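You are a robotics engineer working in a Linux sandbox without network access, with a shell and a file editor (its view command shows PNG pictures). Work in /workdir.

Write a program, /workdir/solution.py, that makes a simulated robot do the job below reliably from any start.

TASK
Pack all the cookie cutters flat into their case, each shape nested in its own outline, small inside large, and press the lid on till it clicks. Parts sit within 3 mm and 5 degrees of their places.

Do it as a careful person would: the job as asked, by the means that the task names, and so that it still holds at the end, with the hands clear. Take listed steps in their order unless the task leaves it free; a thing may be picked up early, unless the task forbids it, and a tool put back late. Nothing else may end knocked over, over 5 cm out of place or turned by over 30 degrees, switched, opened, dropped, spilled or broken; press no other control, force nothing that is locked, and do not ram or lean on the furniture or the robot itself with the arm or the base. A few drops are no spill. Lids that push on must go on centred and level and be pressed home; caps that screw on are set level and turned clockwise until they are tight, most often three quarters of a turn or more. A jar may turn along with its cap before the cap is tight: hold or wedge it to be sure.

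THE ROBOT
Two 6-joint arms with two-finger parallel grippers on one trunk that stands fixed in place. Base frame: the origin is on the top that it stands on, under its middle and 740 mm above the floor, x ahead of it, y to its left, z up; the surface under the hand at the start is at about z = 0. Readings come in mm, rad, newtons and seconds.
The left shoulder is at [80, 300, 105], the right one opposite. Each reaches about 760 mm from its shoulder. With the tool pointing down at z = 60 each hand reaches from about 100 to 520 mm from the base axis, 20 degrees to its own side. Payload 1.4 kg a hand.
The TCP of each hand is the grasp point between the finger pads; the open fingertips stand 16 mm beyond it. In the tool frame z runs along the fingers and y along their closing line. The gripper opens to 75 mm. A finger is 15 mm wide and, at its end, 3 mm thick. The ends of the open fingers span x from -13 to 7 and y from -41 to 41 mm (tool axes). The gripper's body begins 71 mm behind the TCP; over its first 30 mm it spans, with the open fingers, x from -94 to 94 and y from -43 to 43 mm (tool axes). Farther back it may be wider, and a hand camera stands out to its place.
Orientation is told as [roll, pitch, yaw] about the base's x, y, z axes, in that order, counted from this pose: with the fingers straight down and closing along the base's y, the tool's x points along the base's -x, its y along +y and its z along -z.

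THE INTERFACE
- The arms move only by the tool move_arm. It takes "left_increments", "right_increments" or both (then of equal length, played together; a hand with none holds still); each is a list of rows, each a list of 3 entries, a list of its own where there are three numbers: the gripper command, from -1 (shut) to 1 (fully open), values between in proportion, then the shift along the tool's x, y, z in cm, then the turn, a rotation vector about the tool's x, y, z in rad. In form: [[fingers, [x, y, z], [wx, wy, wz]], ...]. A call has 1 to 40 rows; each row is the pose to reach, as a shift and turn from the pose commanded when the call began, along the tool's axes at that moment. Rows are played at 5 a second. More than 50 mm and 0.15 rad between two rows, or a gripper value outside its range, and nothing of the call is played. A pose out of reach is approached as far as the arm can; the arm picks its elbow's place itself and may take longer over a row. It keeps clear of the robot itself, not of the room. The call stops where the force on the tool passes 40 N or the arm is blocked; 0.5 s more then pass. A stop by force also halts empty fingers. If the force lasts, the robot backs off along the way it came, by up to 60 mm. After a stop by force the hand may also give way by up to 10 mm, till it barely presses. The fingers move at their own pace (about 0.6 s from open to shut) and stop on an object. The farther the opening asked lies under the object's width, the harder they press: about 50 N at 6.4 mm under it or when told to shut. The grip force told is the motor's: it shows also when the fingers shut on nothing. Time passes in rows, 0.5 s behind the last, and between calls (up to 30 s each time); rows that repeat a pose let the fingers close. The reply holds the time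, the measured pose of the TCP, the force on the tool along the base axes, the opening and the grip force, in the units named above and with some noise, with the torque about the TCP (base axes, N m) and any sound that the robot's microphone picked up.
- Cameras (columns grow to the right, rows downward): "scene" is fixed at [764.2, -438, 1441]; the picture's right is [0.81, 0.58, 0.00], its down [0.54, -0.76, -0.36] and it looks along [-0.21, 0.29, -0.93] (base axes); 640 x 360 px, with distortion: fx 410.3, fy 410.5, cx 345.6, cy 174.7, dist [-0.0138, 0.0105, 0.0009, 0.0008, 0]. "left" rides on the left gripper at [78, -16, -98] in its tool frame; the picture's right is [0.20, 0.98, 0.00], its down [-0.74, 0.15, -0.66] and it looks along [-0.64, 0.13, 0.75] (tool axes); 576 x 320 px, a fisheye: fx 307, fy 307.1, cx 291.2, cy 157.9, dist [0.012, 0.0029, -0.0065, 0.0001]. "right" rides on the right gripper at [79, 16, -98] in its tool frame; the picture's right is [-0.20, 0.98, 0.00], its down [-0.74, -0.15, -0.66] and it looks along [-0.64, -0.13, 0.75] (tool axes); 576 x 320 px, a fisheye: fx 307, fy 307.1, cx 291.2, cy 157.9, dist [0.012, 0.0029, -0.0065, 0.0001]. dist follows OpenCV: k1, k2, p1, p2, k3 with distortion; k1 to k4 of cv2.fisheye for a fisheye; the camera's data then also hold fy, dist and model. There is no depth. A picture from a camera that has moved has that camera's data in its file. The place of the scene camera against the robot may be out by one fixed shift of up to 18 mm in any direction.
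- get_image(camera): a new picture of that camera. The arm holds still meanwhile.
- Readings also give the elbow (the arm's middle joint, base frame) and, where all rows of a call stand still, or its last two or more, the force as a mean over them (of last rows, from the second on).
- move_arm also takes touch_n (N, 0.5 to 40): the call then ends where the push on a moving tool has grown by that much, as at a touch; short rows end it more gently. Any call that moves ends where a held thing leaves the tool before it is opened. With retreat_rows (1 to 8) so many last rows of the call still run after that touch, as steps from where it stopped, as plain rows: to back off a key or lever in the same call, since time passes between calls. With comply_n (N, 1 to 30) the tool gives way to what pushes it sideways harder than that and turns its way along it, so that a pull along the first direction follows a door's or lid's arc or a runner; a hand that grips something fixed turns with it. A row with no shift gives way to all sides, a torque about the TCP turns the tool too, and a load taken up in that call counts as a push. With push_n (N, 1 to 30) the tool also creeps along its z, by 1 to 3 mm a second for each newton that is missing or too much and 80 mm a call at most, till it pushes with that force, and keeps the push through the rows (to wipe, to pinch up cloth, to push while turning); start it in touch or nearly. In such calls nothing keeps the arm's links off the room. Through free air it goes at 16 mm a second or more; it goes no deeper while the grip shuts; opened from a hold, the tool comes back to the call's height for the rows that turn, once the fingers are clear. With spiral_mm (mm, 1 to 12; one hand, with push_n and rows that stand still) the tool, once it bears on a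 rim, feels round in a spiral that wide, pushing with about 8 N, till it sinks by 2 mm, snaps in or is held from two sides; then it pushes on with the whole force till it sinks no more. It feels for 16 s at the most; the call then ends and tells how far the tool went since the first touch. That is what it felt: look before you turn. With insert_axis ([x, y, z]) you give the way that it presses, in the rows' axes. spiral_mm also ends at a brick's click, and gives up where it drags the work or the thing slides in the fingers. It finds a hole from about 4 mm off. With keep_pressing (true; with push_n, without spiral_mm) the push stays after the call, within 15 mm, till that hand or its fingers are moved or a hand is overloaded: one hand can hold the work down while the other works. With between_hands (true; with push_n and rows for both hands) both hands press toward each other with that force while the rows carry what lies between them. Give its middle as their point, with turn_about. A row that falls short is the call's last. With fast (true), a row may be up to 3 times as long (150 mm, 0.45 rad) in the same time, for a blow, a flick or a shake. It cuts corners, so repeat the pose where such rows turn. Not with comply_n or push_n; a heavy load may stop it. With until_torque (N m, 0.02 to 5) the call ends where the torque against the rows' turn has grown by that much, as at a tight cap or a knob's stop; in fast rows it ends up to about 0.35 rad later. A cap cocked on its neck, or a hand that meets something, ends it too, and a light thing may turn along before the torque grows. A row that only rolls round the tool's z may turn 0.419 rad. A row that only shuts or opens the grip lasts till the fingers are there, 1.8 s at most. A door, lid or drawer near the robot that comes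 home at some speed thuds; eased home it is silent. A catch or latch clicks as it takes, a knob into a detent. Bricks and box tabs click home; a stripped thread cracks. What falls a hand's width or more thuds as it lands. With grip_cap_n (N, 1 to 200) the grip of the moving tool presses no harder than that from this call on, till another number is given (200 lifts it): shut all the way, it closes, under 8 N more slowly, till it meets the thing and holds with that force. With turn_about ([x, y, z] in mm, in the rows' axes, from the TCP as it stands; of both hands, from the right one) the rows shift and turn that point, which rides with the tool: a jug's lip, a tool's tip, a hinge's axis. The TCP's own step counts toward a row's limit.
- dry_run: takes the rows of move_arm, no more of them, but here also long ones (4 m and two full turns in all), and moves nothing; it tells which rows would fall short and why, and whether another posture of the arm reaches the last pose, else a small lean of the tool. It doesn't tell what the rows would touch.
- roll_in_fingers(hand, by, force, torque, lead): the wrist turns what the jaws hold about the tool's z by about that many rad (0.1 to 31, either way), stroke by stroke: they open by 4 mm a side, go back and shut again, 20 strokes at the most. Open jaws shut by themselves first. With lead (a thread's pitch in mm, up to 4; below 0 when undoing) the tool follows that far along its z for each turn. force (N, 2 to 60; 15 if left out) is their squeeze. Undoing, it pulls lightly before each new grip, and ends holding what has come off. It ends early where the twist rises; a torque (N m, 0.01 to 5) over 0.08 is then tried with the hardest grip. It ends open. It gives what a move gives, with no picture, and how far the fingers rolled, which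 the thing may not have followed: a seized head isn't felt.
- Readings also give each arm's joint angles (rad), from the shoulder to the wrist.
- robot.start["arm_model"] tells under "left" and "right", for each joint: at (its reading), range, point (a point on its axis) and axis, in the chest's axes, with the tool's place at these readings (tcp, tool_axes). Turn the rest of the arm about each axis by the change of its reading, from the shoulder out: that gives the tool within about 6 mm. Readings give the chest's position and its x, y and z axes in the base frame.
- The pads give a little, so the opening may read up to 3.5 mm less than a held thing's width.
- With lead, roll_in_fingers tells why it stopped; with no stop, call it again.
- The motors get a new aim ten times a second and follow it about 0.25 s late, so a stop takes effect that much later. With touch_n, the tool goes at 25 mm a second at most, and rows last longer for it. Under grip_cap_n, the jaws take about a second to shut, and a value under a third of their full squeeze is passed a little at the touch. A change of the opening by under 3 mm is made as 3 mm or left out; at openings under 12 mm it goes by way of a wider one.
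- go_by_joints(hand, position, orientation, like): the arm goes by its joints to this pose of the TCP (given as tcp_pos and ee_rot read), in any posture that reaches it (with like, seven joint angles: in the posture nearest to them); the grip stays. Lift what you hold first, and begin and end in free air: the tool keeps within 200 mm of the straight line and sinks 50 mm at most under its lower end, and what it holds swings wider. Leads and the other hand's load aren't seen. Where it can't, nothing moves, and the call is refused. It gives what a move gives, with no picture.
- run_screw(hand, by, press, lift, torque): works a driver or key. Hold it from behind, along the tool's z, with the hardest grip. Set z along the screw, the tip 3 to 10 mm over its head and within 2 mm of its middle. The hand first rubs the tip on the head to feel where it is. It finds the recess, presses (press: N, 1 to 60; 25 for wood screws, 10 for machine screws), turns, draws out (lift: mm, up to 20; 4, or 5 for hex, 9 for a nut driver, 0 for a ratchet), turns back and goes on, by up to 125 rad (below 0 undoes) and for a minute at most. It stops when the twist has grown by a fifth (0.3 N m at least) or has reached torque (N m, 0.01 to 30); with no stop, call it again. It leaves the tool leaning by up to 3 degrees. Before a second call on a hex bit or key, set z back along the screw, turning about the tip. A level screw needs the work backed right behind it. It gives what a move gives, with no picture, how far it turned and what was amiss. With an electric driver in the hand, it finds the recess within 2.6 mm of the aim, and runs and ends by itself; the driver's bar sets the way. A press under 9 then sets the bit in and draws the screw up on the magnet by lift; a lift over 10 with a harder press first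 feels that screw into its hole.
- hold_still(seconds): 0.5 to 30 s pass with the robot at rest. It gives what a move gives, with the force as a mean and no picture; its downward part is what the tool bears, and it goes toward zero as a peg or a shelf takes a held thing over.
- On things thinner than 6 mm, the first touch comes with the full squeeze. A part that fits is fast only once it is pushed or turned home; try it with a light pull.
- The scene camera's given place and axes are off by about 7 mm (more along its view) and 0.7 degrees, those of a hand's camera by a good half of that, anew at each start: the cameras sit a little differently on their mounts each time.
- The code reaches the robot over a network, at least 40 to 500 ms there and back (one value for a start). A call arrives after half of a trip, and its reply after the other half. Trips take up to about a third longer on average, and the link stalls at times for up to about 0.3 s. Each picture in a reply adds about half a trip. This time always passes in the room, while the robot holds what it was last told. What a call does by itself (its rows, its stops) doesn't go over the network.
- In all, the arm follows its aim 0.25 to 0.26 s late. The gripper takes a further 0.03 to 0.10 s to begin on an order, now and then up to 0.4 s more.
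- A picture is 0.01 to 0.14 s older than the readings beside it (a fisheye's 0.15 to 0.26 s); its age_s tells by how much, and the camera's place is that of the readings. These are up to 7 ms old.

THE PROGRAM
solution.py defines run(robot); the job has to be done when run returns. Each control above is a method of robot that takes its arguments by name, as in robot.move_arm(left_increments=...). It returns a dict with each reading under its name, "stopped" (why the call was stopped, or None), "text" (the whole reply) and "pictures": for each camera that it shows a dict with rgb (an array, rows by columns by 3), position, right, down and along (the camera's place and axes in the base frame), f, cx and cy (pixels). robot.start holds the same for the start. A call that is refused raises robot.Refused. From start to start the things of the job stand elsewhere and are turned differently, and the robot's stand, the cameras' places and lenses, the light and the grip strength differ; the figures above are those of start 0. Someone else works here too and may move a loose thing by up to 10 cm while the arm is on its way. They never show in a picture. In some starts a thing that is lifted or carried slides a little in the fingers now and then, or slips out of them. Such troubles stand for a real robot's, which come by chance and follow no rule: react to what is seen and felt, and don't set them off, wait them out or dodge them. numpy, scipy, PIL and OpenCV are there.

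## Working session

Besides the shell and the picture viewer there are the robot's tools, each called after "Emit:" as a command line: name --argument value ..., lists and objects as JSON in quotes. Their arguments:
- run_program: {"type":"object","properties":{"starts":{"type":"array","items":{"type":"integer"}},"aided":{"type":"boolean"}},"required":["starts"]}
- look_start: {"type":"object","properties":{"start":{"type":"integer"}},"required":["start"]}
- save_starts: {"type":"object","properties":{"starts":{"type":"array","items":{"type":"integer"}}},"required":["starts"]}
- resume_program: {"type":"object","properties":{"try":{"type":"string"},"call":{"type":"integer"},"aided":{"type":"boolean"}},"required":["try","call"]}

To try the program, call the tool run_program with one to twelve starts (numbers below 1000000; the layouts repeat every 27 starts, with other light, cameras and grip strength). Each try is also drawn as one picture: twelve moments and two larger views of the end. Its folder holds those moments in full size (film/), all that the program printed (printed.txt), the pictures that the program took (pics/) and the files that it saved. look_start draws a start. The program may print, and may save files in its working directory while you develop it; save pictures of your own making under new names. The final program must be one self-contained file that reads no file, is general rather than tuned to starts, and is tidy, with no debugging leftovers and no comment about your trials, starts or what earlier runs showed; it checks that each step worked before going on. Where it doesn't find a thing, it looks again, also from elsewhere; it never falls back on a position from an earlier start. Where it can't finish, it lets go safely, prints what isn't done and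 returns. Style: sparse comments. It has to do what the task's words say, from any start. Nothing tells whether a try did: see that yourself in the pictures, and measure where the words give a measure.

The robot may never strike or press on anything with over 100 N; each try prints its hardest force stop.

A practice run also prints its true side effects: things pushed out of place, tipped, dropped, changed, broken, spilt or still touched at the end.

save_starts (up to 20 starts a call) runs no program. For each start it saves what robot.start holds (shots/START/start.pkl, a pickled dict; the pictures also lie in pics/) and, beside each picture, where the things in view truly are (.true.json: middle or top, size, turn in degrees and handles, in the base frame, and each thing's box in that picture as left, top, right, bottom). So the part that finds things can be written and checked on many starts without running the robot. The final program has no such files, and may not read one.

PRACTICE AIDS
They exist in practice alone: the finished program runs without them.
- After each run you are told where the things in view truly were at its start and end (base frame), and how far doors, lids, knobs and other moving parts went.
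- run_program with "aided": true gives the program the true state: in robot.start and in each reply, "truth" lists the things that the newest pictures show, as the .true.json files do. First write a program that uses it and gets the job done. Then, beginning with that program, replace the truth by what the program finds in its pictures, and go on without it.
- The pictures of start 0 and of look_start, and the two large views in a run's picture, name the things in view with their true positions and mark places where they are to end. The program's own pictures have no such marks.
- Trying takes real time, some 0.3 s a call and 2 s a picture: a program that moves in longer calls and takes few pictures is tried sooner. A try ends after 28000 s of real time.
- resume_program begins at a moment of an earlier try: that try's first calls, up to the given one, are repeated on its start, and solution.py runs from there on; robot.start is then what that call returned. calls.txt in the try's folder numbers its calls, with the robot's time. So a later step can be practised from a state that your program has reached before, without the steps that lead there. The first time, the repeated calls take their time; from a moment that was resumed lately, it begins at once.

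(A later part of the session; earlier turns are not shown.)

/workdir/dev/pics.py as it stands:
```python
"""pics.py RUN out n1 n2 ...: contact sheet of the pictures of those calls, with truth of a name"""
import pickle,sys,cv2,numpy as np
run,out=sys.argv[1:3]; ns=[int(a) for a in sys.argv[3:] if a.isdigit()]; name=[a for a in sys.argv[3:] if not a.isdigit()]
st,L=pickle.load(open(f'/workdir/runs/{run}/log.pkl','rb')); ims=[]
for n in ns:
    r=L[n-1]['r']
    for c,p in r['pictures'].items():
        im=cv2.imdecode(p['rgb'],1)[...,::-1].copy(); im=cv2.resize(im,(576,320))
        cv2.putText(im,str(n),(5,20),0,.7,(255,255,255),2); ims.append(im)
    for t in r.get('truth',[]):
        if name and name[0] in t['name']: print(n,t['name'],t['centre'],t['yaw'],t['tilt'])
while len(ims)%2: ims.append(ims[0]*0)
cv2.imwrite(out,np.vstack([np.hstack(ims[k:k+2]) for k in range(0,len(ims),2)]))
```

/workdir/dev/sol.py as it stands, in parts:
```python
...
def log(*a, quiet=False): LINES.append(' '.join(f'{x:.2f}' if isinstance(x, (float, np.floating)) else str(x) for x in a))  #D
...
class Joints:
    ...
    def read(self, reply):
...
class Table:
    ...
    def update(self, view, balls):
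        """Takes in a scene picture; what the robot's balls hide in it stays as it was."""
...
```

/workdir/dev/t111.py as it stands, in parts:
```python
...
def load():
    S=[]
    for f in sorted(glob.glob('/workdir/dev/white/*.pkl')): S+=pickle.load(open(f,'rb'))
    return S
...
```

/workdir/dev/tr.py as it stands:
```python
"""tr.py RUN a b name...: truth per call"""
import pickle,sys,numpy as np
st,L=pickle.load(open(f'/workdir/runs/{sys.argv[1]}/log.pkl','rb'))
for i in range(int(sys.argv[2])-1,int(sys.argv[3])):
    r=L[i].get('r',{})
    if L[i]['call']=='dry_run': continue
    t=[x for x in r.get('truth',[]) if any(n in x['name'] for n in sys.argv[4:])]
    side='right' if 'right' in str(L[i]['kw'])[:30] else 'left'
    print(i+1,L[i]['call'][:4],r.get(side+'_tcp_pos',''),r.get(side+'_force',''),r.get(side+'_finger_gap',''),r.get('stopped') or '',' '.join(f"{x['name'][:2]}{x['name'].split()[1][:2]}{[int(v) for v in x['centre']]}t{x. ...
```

Emit:
run_program --starts '[216,217,220,221,223,225,228,229,230,232,234,235]' --aided true

```text
start 216: the program ran to its end; ended at 1114 s after 764 calls; force stops 0; side effects: none; picture: runs/047_start216/film.png
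truly, at the start (base frame, mm): large star cutter middle [208.0, 167.0, 11.0], turned 174.0 degrees; medium star cutter middle [325.0, -356.0, 11.0], turned -27.0 degrees; small star cutter middle [585.0, -144.0, 11.0], turned -52.0 degrees; large heart cutter middle [501.0, -429.0, 11.0], turned -73.0 degrees; medium heart cutter middle [331.0, -25.0, 11.0], turned 37.0 degrees; small heart cutter middle [649.0, -197.0, 11.0], turned -175.0 degrees; large round cutter middle [610.0, -498.0, 11.0], turned -43.0 degrees; medium round cutter middle [231.0, -176.0, 11.0], turned -63.0 degrees; small round cutter middle [622.0, -373.0, 11.0], turned -83.0 degrees; tiny round cutter middle [184.0, -65.0, 11.0], turned -57.0 degrees; large square cutter middle [708.0, -286.0, 11.0], turned -104.0 degrees; medium square cutter middle [106.0, -161.0, 11.0], turned -46.0 degrees; small square cutter middle [299.0, -119.0, 11.0], turned 46.0 degrees; cutter case lid middle [805.0, -118.0, 21.0], turned 120.0 degrees; cookie cutter case middle [438.0, -198.0, 18.0], turned -45.0 degrees
truly, at the end (base frame, mm): small star cutter middle [441.0, -135.0, 19.0], turned -117.0 degrees; medium heart cutter middle [504.0, -198.0, 19.0], turned -45.0 degrees; small heart cutter middle [504.0, -197.0, 19.0], turned -45.0 degrees; large square cutter middle [439.0, -262.0, 19.0], turned 135.0 degrees; cutter case lid middle [438.0, -198.0, 48.0], turned 135.0 degrees; cookie cutter case middle [438.0, -198.0, 18.0], turned -45.0 degrees
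The cutters are packed and the lid has clicked shut.
calls 764 real 1504

start 217: the program ran to its end; ended at 1008 s after 827 calls; force stops 0; side effects: none; picture: runs/047_start217/film.png
truly, at the start (base frame, mm): large star cutter middle [333.0, 143.0, 11.0], turned -175.0 degrees; medium star cutter middle [150.0, -246.0, 11.0], turned 8.0 degrees; small star cutter middle [125.0, -415.0, 11.0], turned -58.0 degrees; large heart cutter middle [268.0, -680.0, 11.0], turned 15.0 degrees; medium heart cutter middle [624.0, -148.0, 11.0], turned -97.0 degrees; small heart cutter middle [341.0, -460.0, 11.0], turned -67.0 degrees; large round cutter middle [188.0, -510.0, 11.0], turned -88.0 degrees; medium round cutter middle [461.0, -118.0, 11.0], turned -171.0 degrees; small round cutter middle [283.0, -583.0, 11.0], turned 151.0 degrees; tiny round cutter middle [118.0, -170.0, 11.0], turned 55.0 degrees; large square cutter middle [404.0, -645.0, 11.0], turned 8.0 degrees; medium square cutter middle [271.0, -39.0, 11.0], turned 57.0 degrees; small square cutter middle [399.0, 60.0, 11.0], turned 58.0 degrees; cutter case lid middle [590.0, -389.0, 21.0], turned 24.0 degrees; cookie cutter case middle [320.0, -300.0, 18.0], turned -90.0 degrees
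truly, at the end (base frame, mm): large star cutter middle [366.0, -257.0, 19.0], turned -162.0 degrees; medium heart cutter middle [366.0, -346.0, 19.0], turned -90.0 degrees; medium round cutter middle [276.0, -255.0, 19.0], turned 131.0 degrees; small square cutter middle [276.0, -345.0, 19.0], turned -90.0 degrees; cutter case lid middle [320.0, -300.0, 48.0], turned 0.0 degrees
Trying again: the small square cutter is not where it was.
The cutters are packed and the lid has clicked shut.
calls 827 real 1622

start 220: the program ran to its end; ended at 899 s after 738 calls; force stops 0; side effects: none; picture: runs/047_start220/film.png
truly, at the start (base frame, mm): large star cutter middle [240.0, 155.0, 11.0], turned 57.0 degrees; medium star cutter middle [317.0, -90.0, 11.0], turned -100.0 degrees; small star cutter middle [160.0, -113.0, 11.0], turned 60.0 degrees; large heart cutter middle [386.0, -583.0, 11.0], turned 50.0 degrees; medium heart cutter middle [320.0, 37.0, 11.0], turned -115.0 degrees; small heart cutter middle [657.0, -461.0, 11.0], turned 0.0 degrees; large round cutter middle [467.0, -430.0, 11.0], turned -29.0 degrees; medium round cutter middle [210.0, 48.0, 11.0], turned -177.0 degrees; small round cutter middle [563.0, -486.0, 11.0], turned -153.0 degrees; tiny round cutter middle [216.0, -278.0, 11.0], turned 83.0 degrees; large square cutter middle [619.0, -305.0, 11.0], turned 127.0 degrees; medium square cutter middle [514.0, -60.0, 11.0], turned -156.0 degrees; small square cutter middle [578.0, -30.0, 11.0], turned -30.0 degrees; cutter case lid middle [736.0, -189.0, 21.0], turned -134.0 degrees
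truly, at the end (base frame, mm): large star cutter middle [437.0, -133.0, 19.0], turned 27.0 degrees; medium heart cutter middle [502.0, -198.0, 19.0], turned -45.0 degrees; medium square cutter middle [439.0, -262.0, 19.0], turned 135.0 degrees; small square cutter middle [439.0, -262.0, 19.0], turned -135.0 degrees; cutter case lid middle [438.0, -198.0, 48.0], turned -135.0 degrees; cookie cutter case middle [438.0, -198.0, 18.0], turned -45.0 degrees
Trying again: the fingers did not get down beside the small heart cutter.
Trying again: the small heart cutter does not show in the fingers.
The cutters are packed and the lid has clicked shut.
calls 738 real 1292

start 221: the program ran to its end; ended at 914 s after 702 calls; force stops 0; side effects: none; picture: runs/047_start221/film.png
truly, at the start (base frame, mm): large star cutter middle [104.0, 96.0, 11.0], turned -38.0 degrees; medium star cutter middle [197.0, 108.0, 11.0], turned -48.0 degrees; small star cutter middle [428.0, 202.0, 11.0], turned -29.0 degrees; large heart cutter middle [293.0, -328.0, 11.0], turned 124.0 degrees; medium heart cutter middle [220.0, 12.0, 11.0], turned 4.0 degrees; small heart cutter middle [535.0, -23.0, 11.0], turned -62.0 degrees; large round cutter middle [380.0, -513.0, 11.0], turned 33.0 degrees; medium round cutter middle [214.0, -285.0, 11.0], turned -39.0 degrees; small round cutter middle [544.0, -289.0, 11.0], turned -28.0 degrees; tiny round cutter middle [146.0, -239.0, 11.0], turned -107.0 degrees; large square cutter middle [598.0, -428.0, 11.0], turned -106.0 degrees; medium square cutter middle [60.0, -142.0, 11.0], turned 44.0 degrees; small square cutter middle [457.0, 77.0, 11.0], turned 118.0 degrees; cutter case lid middle [721.0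, -90.0, 21.0], turned 75.0 degrees; cookie cutter case middle [368.0, -127.0, 18.0], turned -45.0 degrees
truly, at the end (base frame, mm): small star cutter middle [370.0, -62.0, 19.0], turned -44.0 degrees; small heart cutter middle [433.0, -126.0, 19.0], turned -45.0 degrees; small square cutter middle [369.0, -191.0, 19.0], turned 45.0 degrees; cutter case lid middle [368.0, -127.0, 48.0], turned 45.0 degrees; cookie cutter case middle [368.0, -127.0, 18.0], turned -45.0 degrees
Trying again: the arm was stopped.
The lid has slipped out of the fingers.
The cutters are packed and the lid has clicked shut.
calls 702 real 1287

start 223: the program ran to its end; ended at 1711 s after 955 calls; force stops 0; side effects: none; picture: runs/047_start223/film.png
truly, at the start (base frame, mm): large star cutter middle [124.0, 43.0, 11.0], turned 100.0 degrees; medium star cutter middle [274.0, -283.0, 11.0], turned -117.0 degrees; small star cutter middle [112.0, -86.0, 11.0], turned -4.0 degrees; large heart cutter middle [520.0, -437.0, 11.0], turned -51.0 degrees; medium heart cutter middle [471.0, -11.0, 11.0], turned 13.0 degrees; small heart cutter middle [646.0, -621.0, 11.0], turned -39.0 degrees; large round cutter middle [709.0, -494.0, 11.0], turned -123.0 degrees; medium round cutter middle [214.0, -118.0, 11.0], turned -51.0 degrees; small round cutter middle [658.0, -323.0, 11.0], turned -21.0 degrees; tiny round cutter middle [252.0, -35.0, 11.0], turned -150.0 degrees; large square cutter middle [453.0, -648.0, 11.0], turned 103.0 degrees; medium square cutter middle [370.0, -46.0, 11.0], turned -72.0 degrees; small square cutter middle [181.0, -244.0, 11.0], turned 94.0 degrees; cutter case lid middle [779.0, -188.0, 21.0], turned -32.0 degrees
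truly, at the end (base frame, mm): large star cutter middle [124.0, 43.0, 11.0], turned 100.0 degrees; medium star cutter middle [274.0, -283.0, 11.0], turned -117.0 degrees; small star cutter middle [59.0, -16.0, 18.0], turned 98.0 degrees; large heart cutter middle [520.0, -437.0, 11.0], turned -51.0 degrees; medium heart cutter middle [471.0, -11.0, 11.0], turned 13.0 degrees; small heart cutter middle [503.0, -197.0, 19.0], turned -45.0 degrees; large round cutter middle [709.0, -494.0, 11.0], turned -123.0 degrees; medium round cutter middle [214.0, -118.0, 11.0], turned -51.0 degrees; small round cutter middle [375.0, -198.0, 19.0], turned -69.0 degrees; tiny round cutter middle [376.0, -198.0, 19.0], turned 162.0 degrees; large square cutter middle [453.0, -648.0, 11.0], turned 103.0 degrees; medium square cutter middle [370.0, -46.0, 11.0], turned -72.0 degrees; small square cutter middle [438.0, -262.0, 19.0], turned -46.0 degrees; cutter case lid middle [779.0, -188.0, 21.0], turned -32.0 degrees; cookie cutter case middle [438.0, -198.0, 18.0], turned -45.0 degrees
Trying again: the arm was stopped.
The small star cutter has slipped out of the fingers.
Trying again: the small star cutter is not where it was.
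Trying again: the small star cutter is not where it was.
Trying again: the arm was stopped.
The small star cutter has slipped out of the fingers.
Trying again: the small star cutter is not where it was.
Trying again: the small star cutter is not where it was.
Trying again: the fingers did not get down beside the small star cutter.
Trying again: the small star cutter is not where it was.
Trying again: the small star cutter is not where it was.
Trying again: the small star cutter is not where it was.
Trying again: the arm was stopped.
Trying again: the small star cutter is not where it was.
Trying again: the small star cutter is not where it was.
Trying again: there is no clear way to the small star cutter.
Trying again: the small star cutter is not where it was.
Trying again: the small star cutter is not where it was.
Trying again: the small star cutter is not where it was.
Trying again: the small star cutter is not where it was.
Trying again: the small star cutter is not where it was.
Trying again: there is no clear way to the small star cutter.
Trying again: the small star cutter is not where it was.
Trying again: there is no clear way to the small star cutter.
Trying again: the small star cutter is not where it was.
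Trying again: the arm was stopped.
Trying again: there is no clear way to the small star cutter.
Trying again: the arm was stopped.
Trying again: the small star cutter is not where it was.
Trying again: the small star cutter is not where it was.
Trying again: the arm was stopped.
Trying again: the small star cutter is not where it was.
Trying again: the arm was stopped.
Trying again: there is no clear way to the small star cutter.
Trying again: the small star cutter is not where it was.
Trying again: the small star cutter is not where it was.
Not done, as the arm was stopped. Not packed: large star, large heart, large round, large square, medium star, medium heart, medium round, medium square, small star. The lid is not on.
calls 955 real 1749

start 225: the program ran to its end; ended at 891 s after 751 calls; force stops 0; side effects: none; picture: runs/047_start225/film.png
truly, at the start (base frame, mm): large star cutter middle [321.0, 134.0, 11.0], turned 132.0 degrees; medium star cutter middle [534.0, -68.0, 11.0], turned -42.0 degrees; small star cutter middle [456.0, 47.0, 11.0], turned -157.0 degrees; large heart cutter middle [627.0, -295.0, 11.0], turned 97.0 degrees; medium heart cutter middle [230.0, 87.0, 11.0], turned -33.0 degrees; small heart cutter middle [619.0, -426.0, 11.0], turned 91.0 degrees; large round cutter middle [257.0, -387.0, 11.0], turned 57.0 degrees; medium round cutter middle [291.0, -57.0, 11.0], turned 53.0 degrees; small round cutter middle [656.0, -57.0, 11.0], turned 11.0 degrees; tiny round cutter middle [179.0, -18.0, 11.0], turned -69.0 degrees; large square cutter middle [227.0, -286.0, 11.0], turned -104.0 degrees; medium square cutter middle [240.0, -116.0, 11.0], turned -95.0 degrees; small square cutter middle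 [101.0, 101.0, 11.0], turned -162.0 degrees; cutter case lid middle [789.0, -202.0, 21.0], turned -37.0 degrees; cookie cutter case middle [403.0, -163.0, 18.0], turned -45.0 degrees
truly, at the end (base frame, mm): large star cutter middle [404.0, -97.0, 19.0], turned -45.0 degrees; medium star cutter middle [406.0, -100.0, 19.0], turned -117.0 degrees; small star cutter middle [403.0, -99.0, 19.0], turned 99.0 degrees; small round cutter middle [340.0, -162.0, 19.0], turned -20.0 degrees; cutter case lid middle [403.0, -163.0, 48.0], turned -45.0 degrees; cookie cutter case middle [403.0, -163.0, 18.0], turned -45.0 degrees
Trying again: the arm was stopped.
The large star cutter has slipped out of the fingers.
The cutters are packed and the lid has clicked shut.
calls 751 real 1276

start 228: the program ran to its end; ended at 922 s after 699 calls; force stops 0; side effects: none; picture: runs/047_start228/film.png
truly, at the start (base frame, mm): large star cutter middle [79.0, 87.0, 11.0], turned 55.0 degrees; medium star cutter middle [258.0, -111.0, 11.0], turned 136.0 degrees; small star cutter middle [325.0, -291.0, 11.0], turned 30.0 degrees; large heart cutter middle [557.0, -379.0, 11.0], turned -95.0 degrees; medium heart cutter middle [358.0, 10.0, 11.0], turned 119.0 degrees; small heart cutter middle [255.0, -262.0, 11.0], turned 175.0 degrees; large round cutter middle [660.0, -302.0, 11.0], turned 62.0 degrees; medium round cutter middle [388.0, 137.0, 11.0], turned 54.0 degrees; small round cutter middle [276.0, -344.0, 11.0], turned -43.0 degrees; tiny round cutter middle [252.0, 64.0, 11.0], turned -25.0 degrees; large square cutter middle [554.0, -38.0, 11.0], turned 83.0 degrees; medium square cutter middle [148.0, -106.0, 11.0], turned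 109.0 degrees; small square cutter middle [481.0, 102.0, 11.0], turned -112.0 degrees; cutter case lid middle [798.0, -156.0, 21.0], turned 43.0 degrees; cookie cutter case middle [438.0, -198.0, 18.0], turned -45.0 degrees
truly, at the end (base frame, mm): medium heart cutter middle [504.0, -197.0, 19.0], turned -45.0 degrees; large round cutter middle [374.0, -198.0, 19.0], turned 63.0 degrees; medium round cutter middle [375.0, -198.0, 19.0], turned 67.0 degrees; tiny round cutter middle [375.0, -198.0, 19.0], turned -78.0 degrees; large square cutter middle [438.0, -262.0, 19.0], turned 45.0 degrees; small square cutter middle [440.0, -262.0, 19.0], turned 135.0 degrees; cutter case lid middle [438.0, -198.0, 48.0], turned -45.0 degrees; cookie cutter case middle [438.0, -198.0, 18.0], turned -45.0 degrees
The cutters are packed and the lid has clicked shut.
calls 699 real 1397

start 229: the program ran to its end; ended at 854 s after 705 calls; force stops 0; side effects: none; picture: runs/047_start229/film.png
truly, at the start (base frame, mm): large star cutter middle [197.0, 226.0, 11.0], turned 176.0 degrees; medium star cutter middle [499.0, -10.0, 11.0], turned -79.0 degrees; small star cutter middle [211.0, 127.0, 11.0], turned -41.0 degrees; large heart cutter middle [267.0, -295.0, 11.0], turned -162.0 degrees; medium heart cutter middle [366.0, 164.0, 11.0], turned -48.0 degrees; small heart cutter middle [583.0, -330.0, 11.0], turned 68.0 degrees; large round cutter middle [510.0, -459.0, 11.0], turned -122.0 degrees; medium round cutter middle [451.0, -340.0, 11.0], turned 87.0 degrees; small round cutter middle [653.0, -384.0, 11.0], turned 73.0 degrees; tiny round cutter middle [294.0, 76.0, 11.0], turned -62.0 degrees; large square cutter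 middle [537.0, 117.0, 11.0], turned 145.0 degrees; medium square cutter middle [192.0, -83.0, 11.0], turned -131.0 degrees; small square cutter middle [168.0, 78.0, 11.0], turned -151.0 degrees; cutter case lid middle [694.0, -154.0, 21.0], turned -58.0 degrees; cookie cutter case middle [368.0, -127.0, 18.0], turned -45.0 degrees
truly, at the end (base frame, mm): medium star cutter middle [370.0, -61.0, 19.0], turned -44.0 degrees; medium heart cutter middle [432.0, -127.0, 19.0], turned -45.0 degrees; tiny round cutter middle [305.0, -127.0, 19.0], turned -112.0 degrees; large square cutter middle [368.0, -192.0, 19.0], turned 46.0 degrees; cutter case lid middle [368.0, -127.0, 48.0], turned -135.0 degrees; cookie cutter case middle [368.0, -127.0, 18.0], turned -45.0 degrees
The cutters are packed and the lid has clicked shut.
calls 705 real 1247

start 230: the program ran to its end; ended at 789 s after 664 calls; force stops 0; side effects: none; picture: runs/047_start230/film.png
truly, at the start (base frame, mm): large star cutter middle [23.0, -130.0, 11.0], turned 24.0 degrees; medium star cutter middle [253.0, 25.0, 11.0], turned -2.0 degrees; small star cutter middle [125.0, -120.0, 11.0], turned 118.0 degrees; large heart cutter middle [422.0, -499.0, 11.0], turned -161.0 degrees; medium heart cutter middle [424.0, 93.0, 11.0], turned -132.0 degrees; small heart cutter middle [426.0, -311.0, 11.0], turned 41.0 degrees; large round cutter middle [261.0, -302.0, 11.0], turned -58.0 degrees; medium round cutter middle [219.0, -223.0, 11.0], turned -126.0 degrees; small round cutter middle [609.0, 64.0, 11.0], turned 50.0 degrees; tiny round cutter middle [168.0, -21.0, 11.0], turned 29.0 degrees; large square cutter middle [485.0, -20.0, 11.0], turned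 -44.0 degrees; medium square cutter middle [159.0, 207.0, 11.0], turned -133.0 degrees; small square cutter middle [105.0, 73.0, 11.0], turned -147.0 degrees; cutter case lid middle [685.0, -235.0, 21.0], turned -131.0 degrees; cookie cutter case middle [368.0, -127.0, 18.0], turned -45.0 degrees
truly, at the end (base frame, mm): medium star cutter middle [370.0, -62.0, 19.0], turned -45.0 degrees; medium heart cutter middle [432.0, -127.0, 19.0], turned -45.0 degrees; small round cutter middle [305.0, -127.0, 19.0], turned 13.0 degrees; large square cutter middle [368.0, -191.0, 19.0], turned -135.0 degrees; cutter case lid middle [368.0, -127.0, 48.0], turned -135.0 degrees; cookie cutter case middle [368.0, -127.0, 18.0], turned -45.0 degrees
Trying again: the small square cutter does not show in its pocket.
The cutters are packed and the lid has clicked shut.
calls 664 real 1188

start 232: the program ran to its end; ended at 944 s after 697 calls; force stops 0; side effects: none; picture: runs/047_start232/film.png
truly, at the start (base frame, mm): large star cutter middle [361.0, -55.0, 11.0], turned 118.0 degrees; medium star cutter middle [258.0, -135.0, 11.0], turned 152.0 degrees; small star cutter middle [363.0, -340.0, 11.0], turned 90.0 degrees; large heart cutter middle [661.0, -414.0, 11.0], turned -77.0 degrees; medium heart cutter middle [436.0, 43.0, 11.0], turned 54.0 degrees; small heart cutter middle [550.0, -427.0, 11.0], turned -89.0 degrees; large round cutter middle [548.0, -644.0, 11.0], turned 132.0 degrees; medium round cutter middle [273.0, -280.0, 11.0], turned 132.0 degrees; small round cutter middle [444.0, -564.0, 11.0], turned -172.0 degrees; tiny round cutter middle [472.0, 118.0, 11.0], turned 47.0 degrees; large square cutter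 middle [415.0, -391.0, 11.0], turned -64.0 degrees; medium square cutter middle [114.0, -65.0, 11.0], turned -83.0 degrees; small square cutter middle [221.0, 85.0, 11.0], turned -24.0 degrees; cutter case lid middle [761.0, -124.0, 21.0], turned -64.0 degrees; cookie cutter case middle [438.0, -198.0, 18.0], turned -45.0 degrees
truly, at the end (base frame, mm): large star cutter middle [440.0, -132.0, 19.0], turned -45.0 degrees; medium heart cutter middle [503.0, -198.0, 19.0], turned -44.0 degrees; tiny round cutter middle [375.0, -198.0, 19.0], turned 4.0 degrees; cutter case lid middle [438.0, -198.0, 48.0], turned -45.0 degrees; cookie cutter case middle [438.0, -198.0, 18.0], turned -45.0 degrees
The cutters are packed and the lid has clicked shut.
calls 697 real 1435

start 234: the program ran to its end; ended at 880 s after 701 calls; force stops 0; side effects: none; picture: runs/047_start234/film.png
truly, at the start (base frame, mm): large star cutter middle [231.0, 137.0, 11.0], turned 44.0 degrees; medium star cutter middle [278.0, -13.0, 11.0], turned -159.0 degrees; small star cutter middle [176.0, -198.0, 11.0], turned -86.0 degrees; large heart cutter middle [472.0, -417.0, 11.0], turned -52.0 degrees; medium heart cutter middle [195.0, -97.0, 11.0], turned 177.0 degrees; small heart cutter middle [345.0, -386.0, 11.0], turned 53.0 degrees; large round cutter middle [398.0, -620.0, 11.0], turned -126.0 degrees; medium round cutter middle [531.0, -85.0, 11.0], turned 167.0 degrees; small round cutter middle [642.0, -481.0, 11.0], turned 45.0 degrees; tiny round cutter middle [105.0, 20.0, 11.0], turned 124.0 degrees; large square cutter middle [526.0, -490.0, 11.0], turned 63.0 degrees; medium square cutter middle [242.0, -342.0, 11.0], turned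 175.0 degrees; small square cutter middle [407.0, -18.0, 11.0], turned -28.0 degrees; cutter case lid middle [733.0, -230.0, 21.0], turned -120.0 degrees; cookie cutter case middle [403.0, -233.0, 18.0], turned -45.0 degrees
truly, at the end (base frame, mm): large star cutter middle [403.0, -172.0, 19.0], turned 171.0 degrees; medium round cutter middle [339.0, -234.0, 19.0], turned -145.0 degrees; small square cutter middle [403.0, -297.0, 19.0], turned -44.0 degrees; cutter case lid middle [403.0, -233.0, 48.0], turned -135.0 degrees; cookie cutter case middle [403.0, -233.0, 18.0], turned -45.0 degrees
Trying again: the fingers did not get down beside the small round cutter.
Trying again: the small round cutter is not where it was.
The cutters are packed and the lid has clicked shut.
calls 701 real 1228

start 235: the program ran to its end; ended at 856 s after 686 calls; force stops 0; side effects: none; picture: runs/047_start235/film.png
truly, at the start (base frame, mm): large star cutter middle [340.0, 56.0, 11.0], turned 60.0 degrees; medium star cutter middle [474.0, 26.0, 11.0], turned -96.0 degrees; small star cutter middle [210.0, -12.0, 11.0], turned 170.0 degrees; large heart cutter middle [277.0, -318.0, 11.0], turned -135.0 degrees; medium heart cutter middle [194.0, 195.0, 11.0], turned -22.0 degrees; small heart cutter middle [377.0, -399.0, 11.0], turned -112.0 degrees; large round cutter middle [527.0, -457.0, 11.0], turned -2.0 degrees; medium round cutter middle [70.0, -103.0, 11.0], turned 85.0 degrees; small round cutter middle [441.0, -291.0, 11.0], turned 57.0 degrees; tiny round cutter middle [89.0, 97.0, 11.0], turned 27.0 degrees; large square cutter middle [512.0, -340.0, 11.0], turned 36.0 degrees; medium square cutter middle [135.0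, -161.0, 11.0], turned 70.0 degrees; small square cutter middle [552.0, -23.0, 11.0], turned -9.0 degrees; cutter case lid middle [706.0, -102.0, 21.0], turned -140.0 degrees; cookie cutter case middle [368.0, -127.0, 18.0], turned -45.0 degrees
truly, at the end (base frame, mm): large star cutter middle [365.0, -64.0, 19.0], turned 99.0 degrees; medium star cutter middle [371.0, -64.0, 19.0], turned -117.0 degrees; small square cutter middle [369.0, -190.0, 19.0], turned 135.0 degrees; cutter case lid middle [368.0, -127.0, 48.0], turned 135.0 degrees; cookie cutter case middle [368.0, -127.0, 18.0], turned -45.0 degrees
Trying again: the case is not where it was.
The cutters are packed and the lid has clicked shut.
calls 686 real 1251
```

```bash
cd /workdir/dev; python3 score.py $(ls ../runs | grep ^047_) | cut -c1-260; grep -nE '^(TROUBLE|pick|take|aside|spot|put down|PHANTOM|STOP|again|#.*scene)' ../runs/047_start223/log.txt | grep -A200 -m1 'pick small star' | cut -c1-200 | head -70
```

```text
047_start216 lahe 0.4; mehe 2.0; smhe 1.5; laro 0.6; mero 0.6; smro 1.6; tiro 1.6; lasq 1.1; mesq 1.1; smsq 1.1; last 1.2; mest 0.4; smst 1.4
047_start217 lahe 0.1; mehe 1.1; smhe 2.0; laro 1.0; mero 1.0; smro 0.0; tiro 1.0; lasq 0.0; mesq 1.4; smsq 1.0; last 0.9; mest 1.1; smst 1.0
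047_start220 lahe 1.1; mehe 0.4; smhe 1.5; laro 0.4; mero 0.6; smro 0.6; tiro 1.6; lasq 1.2; mesq 1.1; smsq 1.1; last 1.4; mest 1.4; smst 1.4
047_start221 lahe 1.1; mehe 0.4; smhe 0.5; laro 1.7; mero 0.4; smro 0.6; tiro 1.2; lasq 1.7; mesq 0.6; smsq 1.1; last 0.3; mest 1.0; smst 0.7
047_start223 lahe 239.6 -6d z11.0 t0; mehe 188.9 58d z11.0 t0; smhe 0.5; laro 446.8 z11.0 t0; mero 179.2 z11.0 t0; smro 0.6; tiro 1.6; lasq 386.7 -32d z11.0 t0; mesq 226.1 -27d z11.0 t0; smsq 0.4; last 358.3 z11.0 t0; mest 222.2 z11.0 t0; smst 395.4 z18.0 t90
047_start225 lahe 0.4; mehe 1.1; smhe 0.5; laro 0.4; mero 0.6; smro 1.2; tiro 1.2; lasq 1.2; mesq 0.6; smsq 1.2; last 1.2; mest 1.0; smst 1.9
047_start228 lahe 0.4; mehe 2.0; smhe 1.5; laro 0.4; mero 0.6; smro 1.6; tiro 0.6; lasq 0.4; mesq 2.0; smsq 2.0; last 0.4; mest 0.5; smst 1.4
047_start229 lahe 1.8; mehe 0.4; smhe 1.5; laro 1.1; mero 0.4; smro 0.6; tiro 0.6; lasq 1.4; mesq 1.2; smsq 1.1; last 0.2; mest 0.7; smst 0.9
047_start230 lahe 1.1; mehe 0.4; smhe 0.5; laro 1.7; mero 0.4; smro 0.6; tiro 0.6; lasq 0.4; mesq 0.4; smsq 1.1; last 0.2; mest 0.5; smst 0.3
047_start232 lahe 1.1; mehe 1.0; smhe 1.8; laro 0.4; mero 0.6; smro 1.6; tiro 0.6; lasq 1.1; mesq 1.1; smsq 2.0; last 0.3; mest 1.1; smst 0.9
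047_start234 lahe 0.6; mehe 1.0; smhe 1.5; laro 1.7; mero 1.1; smro 0.6; tiro 0.6; lasq 1.1; mesq 1.1; smsq 0.4; last 0.6; mest 0.5; smst 0.9
047_start235 lahe 1.1; mehe 0.4; smhe 1.0; laro 1.4; mero 0.4; smro 0.6; tiro 0.6; lasq 1.1; mesq 1.1; smsq 1.2; last 0.2; mest 1.0; smst 0.7
92:pick small star cutter [111.1 -89.4   0.8] cost 0.88 q [1206.3    5.2 2208.9  935.7    2.6  646.5] tilt 0.00 49.53
97:again 0.92 91 [-1.2  0.3  0.   7.4 11.5  1. ]
102:again 0.92 90 [-0.2 -0.2  0.2  2.  11.2 -6.4]
105:take small star cutter 33.53 34.00 [-0.1 -0.6 -0.9]
106:STOP : [62.0, -295.1, 369.0] right joints allow a turn about the tool's z of: [1.396, -2.967] chest position: [0.0, -0.1, 104.9] chest axes: [[1.0, 0.0, 0.0], [0.0, 1.0, 0.0], [0.0, 0.0, 1.0]] sto
108:TROUBLE the arm was stopped 
109:#76 scene
115:spot 2 [45. 45.] 0.00 None 0 0
120:spot 2 [45. 45.] 0.00 None 0 0
126:spot 2 [45. 45.] 0.00 heart 0.58 33
127:PHANTOM small blue cutter [45. 45.]
128:#92 scene
134:spot 2 [ 87. -60.] 0.00 star 0.89 42
135:pick small star cutter [ 88.9 -48.1  12.5] cost 1.84 q [ 772.2   96.6 2410.8  599.2 -896.3  118.9] tilt 0.90 26.60
140:again 0.27 19 [ -0.1   6.5  -3.1 -49.2 -28.8  22.6]
141:again 0.34 22 [ -1.9   8.1  -5.2 -84.7 -78.3 129.5]
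142:TROUBLE the small star cutter is not where it was 
144:#102 scene
150:spot 2 [ 88.9 -48.1] 0.00 star 0.84 36
151:pick small star cutter [102.  -67.   14.9] cost 54.73 q [1167.5  245.1 2000.  1241.9 -147.4 1931.4] tilt 1.40 49.53
156:again 0.39 33 [ -0.7   0.7   2.5  11.2 -65.7 201.1]
157:again 0.29 24 [ -5.4  -4.5   2.9 -23.3  -9.3 132.9]
158:TROUBLE the small star cutter is not where it was 
160:#113 scene
166:spot 2 [102. -67.] 0.00 star 0.75 61
167:pick small star cutter [ 87.2 -49.6  15.9] cost 53.63 q [1225.3   44.3 2174.8  906.5 -457.5 -860. ] tilt 1.20 49.53
172:again 0.72 63 [ -1.4   1.    1.2 -43.1 -27.2  -2.2]
177:again 0.95 86 [ -0.8  -0.2  -0.3  50.5  43.9 -38.3]
181:take small star cutter 33.53 34.30 [ 0.3 -0.5  0.5]
182:STOP : [66.0, -284.1, 369.2] right joints allow a turn about the tool's z of: [3.142, -1.222] chest position: [0.0, -0.1, 104.9] chest axes: [[1.0, 0.0, 0.0], [0.0, 1.0, 0.0], [0.0, 0.0, 1.0]] sto
184:TROUBLE the arm was stopped 
186:#132 scene
192:spot 2 [12. 54.] 0.00 None 0 0
197:spot 2 [12. 54.] 0.00 star 0.94 44
200:pick small star cutter [ 53.9 -35.2  16.9] cost 0.47 q [1072.8  380.4 1957.4 1278.8 -457.8 1658.4] tilt 0.90 26.60
205:again 0.77 49 [ -0.8  -4.1  -6.   27.3  42.7 -33.2]
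210:again 0.16 11 [ -2.4   2.2   1.9 -14.8 -15.5  47.6]
211:again 0.53 41 [ -1.   -1.9  -7.9 -12.6  28.2 -36.7]
212:TROUBLE the small star cutter is not where it was 
215:#154 scene
221:spot 2 [12. 54.] 0.00 None 0 0
226:spot 2 [12. 54.] 0.00 star 0.94 44
229:pick small star cutter [ 47.2 -37.   16.8] cost 1.25 q [ 1320.7   394.3  1793.5  1305.3  -560.2 -1239.8] tilt 0.90 26.60
234:again 0.67 58 [  1.6  -3.3  -7.   26.   -3.  -15.1]
235:again 0.62 53 [  2.   -3.2  -7.4  29.5   0.4 -11.9]
236:TROUBLE the small star cutter is not where it was 
239:#174 scene
245:spot 2 [12. 54.] 0.00 None 0 0
250:spot 2 [12. 54.] 0.00 star 0.91 43
254:pick small star cutter [ 47.  -36.8  17.2] cost 2.51 q [1077.5  377.5 1981.4 1265.8 -484.  1636. ] tilt 0.90 26.60
259:again 0.72 48 [ -0.4  -5.   -5.5 -10.6  22.  -43.5]
264:again 0.80 55 [  2.   -1.2  -0.9 -18.1   9.9 -38.2]
271:TROUBLE the fingers did not get down beside the small star cutter 
274:#202 scene
277:pick small star cutter [ 41.9 -43.5  13.6] cost 3.90 q [ 1316.    417.   1802.   1315.1  -585.4 -1220.8] tilt 0.90 26.60
282:again 0.51 40 [ -1.8   2.    1.1  82.   31.9 129.3]
283:again 0.54 43 [-2.3  1.8  1.2 23.7 34.1 69.1]
284:TROUBLE the small star cutter is not where it was 
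287:#213 scene
293:spot 2 [ 9. 57.] 0.00 None 0 0
298:spot 2 [ 9. 57.] 0.00 star 0.91 43
302:pick small star cutter [ 46.5 -37.   16.7] cost 4.53 q [1086.1  369.3 1983.2 1263.7 -474.8 1660.3] tilt 0.90 26.60
307:again 0.77 48 [ -1.2  -5.   -5.5   7.8  43.7 -46.2]
312:again 0.28 18 [ -0.8   1.8   1.9  85.2  -6.5 -17.6]
313:again 0.39 29 [  9.1   2.2   1.1 117.6 -25.2  47.8]
314:TROUBLE the small star cutter is not where it was 
317:#236 scene
323:spot 2 [ 9. 57.] 0.00 None 0 0
328:spot 2 [ 9. 57.] 0.00 star 0.81 38
334:pick small star cutter [ 49.1 -19.9  15.9] cost 5.16 q [ 1182.5   580.4  1683.7  1438.4  -802.6 -1323.2] tilt 0.60 22.40
```

```bash
cd /workdir/dev; sed -n '106p;182p' ../runs/047_start223/log.txt | cut -c200-420; python3 tr.py 047_start223 66 76 "small star" | cut -c1-220;  python3 tr.py 047_start223 124 132 "small star" | cut -c1-220; grep -E '^#' ../runs/047_start223/log.txt | sed -n '15,50p' | tr '\n' ' '
```

```text
d in row 6 (right hand): the held thing left the tool; the commanded pose is now the measured one
d in row 5 (right hand): the held thing left the tool; the commanded pose is now the measured one
67 move [112.6, -89.7, 63.6] [-0.3, 0.1, 2.3] 50.8  smst[112, -86, 11]t0
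68 go_b [112.6, -89.9, 63.7] [0.2, 0.5, 0.9] 50.8  smst[112, -86, 11]t0
69 get_     smst[112, -86, 11]t0
70 move [111.4, -88.8, 29.5] [0.1, -0.4, 2.5] 50.8  smst[112, -86, 11]t0
71 get_     smst[112, -86, 11]t0
72 move [111.0, -88.9, 29.4] [0.1, 0.2, 3.6] 34.0  smst[112, -86, 11]t0
73 move [112.5, -88.3, 83.0] [-0.7, 0.4, -1.3] 22.4 stopped in row 6 (right hand): the held thing left the tool; the commanded pose is now the measured one smst[93, -56, 14]t90
74 move [112.5, -88.1, 82.7] [-0.4, 0.1, -0.4] 0.0  smst[93, -56, 14]t90
75 go_b [112.5, -88.1, 82.7] [0.4, 0.3, -0.3] 0.0  smst[93, -56, 14]t90
76 get_     smst[93, -56, 14]t90
124 move [99.0, -63.2, 30.9] [0.5, -0.3, -0.4] 51.0  smst[93, -56, 14]t90
125 move [99.2, -63.3, 31.0] [2.0, 2.3, -0.2] 34.3  smst[94, -56, 15]t90
126 move [99.6, -63.4, 82.2] [0.5, -0.4, -2.7] 20.7 stopped in row 5 (right hand): the held thing left the tool; the commanded pose is now the measured one smst[63, -33, 18]t90
127 move [99.8, -63.7, 82.0] [0.2, -0.3, -0.8] 0.0  smst[63, -33, 18]t90
128 go_b [99.8, -63.7, 82.0] [-0.1, -0.2, 0.6] 0.0  smst[63, -33, 18]t90
130 move [133.5, -111.4, 126.3] [-0.4, -0.2, -2.1] 0.0  smst[63, -33, 18]t90
131 go_b [133.2, -110.9, 126.1] [0.3, -0.3, 0.2] 0.0  smst[63, -33, 18]t90
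132 get_     smst[63, -33, 18]t90
#57 right #60 right #61 scene #65 right #69 right #71 right #76 scene #81 right #85 right #91 right #92 scene #96 right #100 right #102 scene #106 right #111 right #113 scene #117 right #121 right #123 right #132 scene #136 right #140 right #147 right #149 right #154 scene #159 right #163 right #169 right #174 scene #178 right #182 right #190 right #192 right #202 scene #208 right 
```

```bash
cd /workdir/dev; python3 pics.py 047_start223 o.png 96 100 106 111 140 149 "small star"; cat > t114.py <<'EOF'
"""all slips of cutters in the logs: where they ended"""
import pickle,glob,sys,re,numpy as np,os
for f in sorted(glob.glob('/workdir/runs/04[1-9]_*/log.txt')+glob.glob('/workdir/runs/03[5-9]_*/log.txt')):
    if 'left the tool' not in open(f).read(): continue
    st,L=pickle.load(open(f.replace('.txt','.pkl'),'rb')); last={}
    for k,e in enumerate(L):
        r=e.get('r',{}); T={t['name']:t for t in r.get('truth',[])}
        if 'left the tool' in (r.get('stopped') or ''):
            side='right' if 'right' in r['stopped'] else 'left'; p=np.array(r[side+'_tcp_pos'])
            moved=[(n,t) for n,t in T.items() if n in last and (np.abs(np.subtract(t['centre'],last[n]['centre'])).max()>2 or t['tilt']!=last[n]['tilt'])]
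            print(f.split('/')[-2],k+1,r['stopped'][8:17],p.round(),[(n[:12],(np.array(t['centre'])-[*p[:2],0]).round().tolist(),t['tilt']) for n,t in moved])
        last.update(T)
EOF
python3 t114.py
```

```text
96 small star cutter [93.0, -56.0, 14.0] 34.0 90
100 small star cutter [93.0, -56.0, 14.0] 34.0 90
106 small star cutter [93.0, -56.0, 14.0] 34.0 90
111 small star cutter [93.0, -56.0, 14.0] 34.0 90
140 small star cutter [63.0, -33.0, 18.0] 103.0 90
149 small star cutter [57.0, -35.0, 18.0] 105.0 90
035_start44 55 in row 22 [ 389. -565.   92.] [('small round ', [77.0, -53.0, 11.0], 0)]
038_start56 717 in row 6  [ 485. -521.   93.] []
038_start62 698 in row 13 [226. 143.  40.] [('cutter case ', [39.0, 26.0, 21.0], 0)]
041_start43 682 in row 7  [ 521. -477.   22.] [('cutter case ', [61.0, 9.0, 21.0], 0)]
041_start43 807 in row 6  [ 484. -576.   92.] []
041_start46 646 in row 14 [ 552. -205.   47.] [('cutter case ', [61.0, 24.0, 21.0], 0)]
041_start50 680 in row 4  [ 490. -546.   31.] [('cutter case ', [55.0, 8.0, 21.0], 0)]
041_start52 380 in row 6  [140.  44.   8.] [('medium star ', [-2.0, 35.0, 11.0], 0)]
041_start52 680 in row 7  [ 729. -238.   22.] [('cutter case ', [34.0, 27.0, 21.0], 0)]
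041_start52 703 in row 22 [ 512. -271.   24.] [('cutter case ', [52.0, 8.0, 21.0], 0)]
042_start108 781 in row 6  [645. 105.  19.] [('cutter case ', [55.0, -30.0, 21.0], 0)]
042_start60 1323 in row 10 [ 234. -129.   84.] [('cutter case ', [27.0, -58.0, 21.0], 0)]
046_start107 792 in row 24 [ 616. -421.   46.] [('cutter case ', [44.0, 9.0, 21.0], 0)]
046_start129 682 in row 7  [321. 124.  46.] [('cutter case ', [73.0, 16.0, 21.0], 0)]
046_start92 819 in row 19 [ 412. -578.   39.] [('cutter case ', [21.0, -11.0, 21.0], 0)]
046_start98 471 in row 6  [ 323. -348.   74.] [('large heart ', [12.0, -33.0, 19.0], 90)]
047_start221 639 in row 3  [ 503. -379.   33.] [('cutter case ', [51.0, 10.0, 21.0], 0)]
047_start221 657 in row 7  [ 552. -367.   87.] []
047_start223 73 in row 6  [112. -88.  83.] [('small star c', [-20.0, 32.0, 14.0], 90)]
047_start223 126 in row 5  [100. -63.  82.] [('small star c', [-37.0, 30.0, 18.0], 90)]
047_start225 541 in row 8  [239.  29.  72.] [('large star c', [-3.0, 29.0, 11.0], 0)]
047_start234 599 in row 11 [ 691. -363.   48.] [('cutter case ', [47.0, 49.0, 21.0], 0)]
047_start234 622 in row 5  [ 715. -370.   42.] []
```

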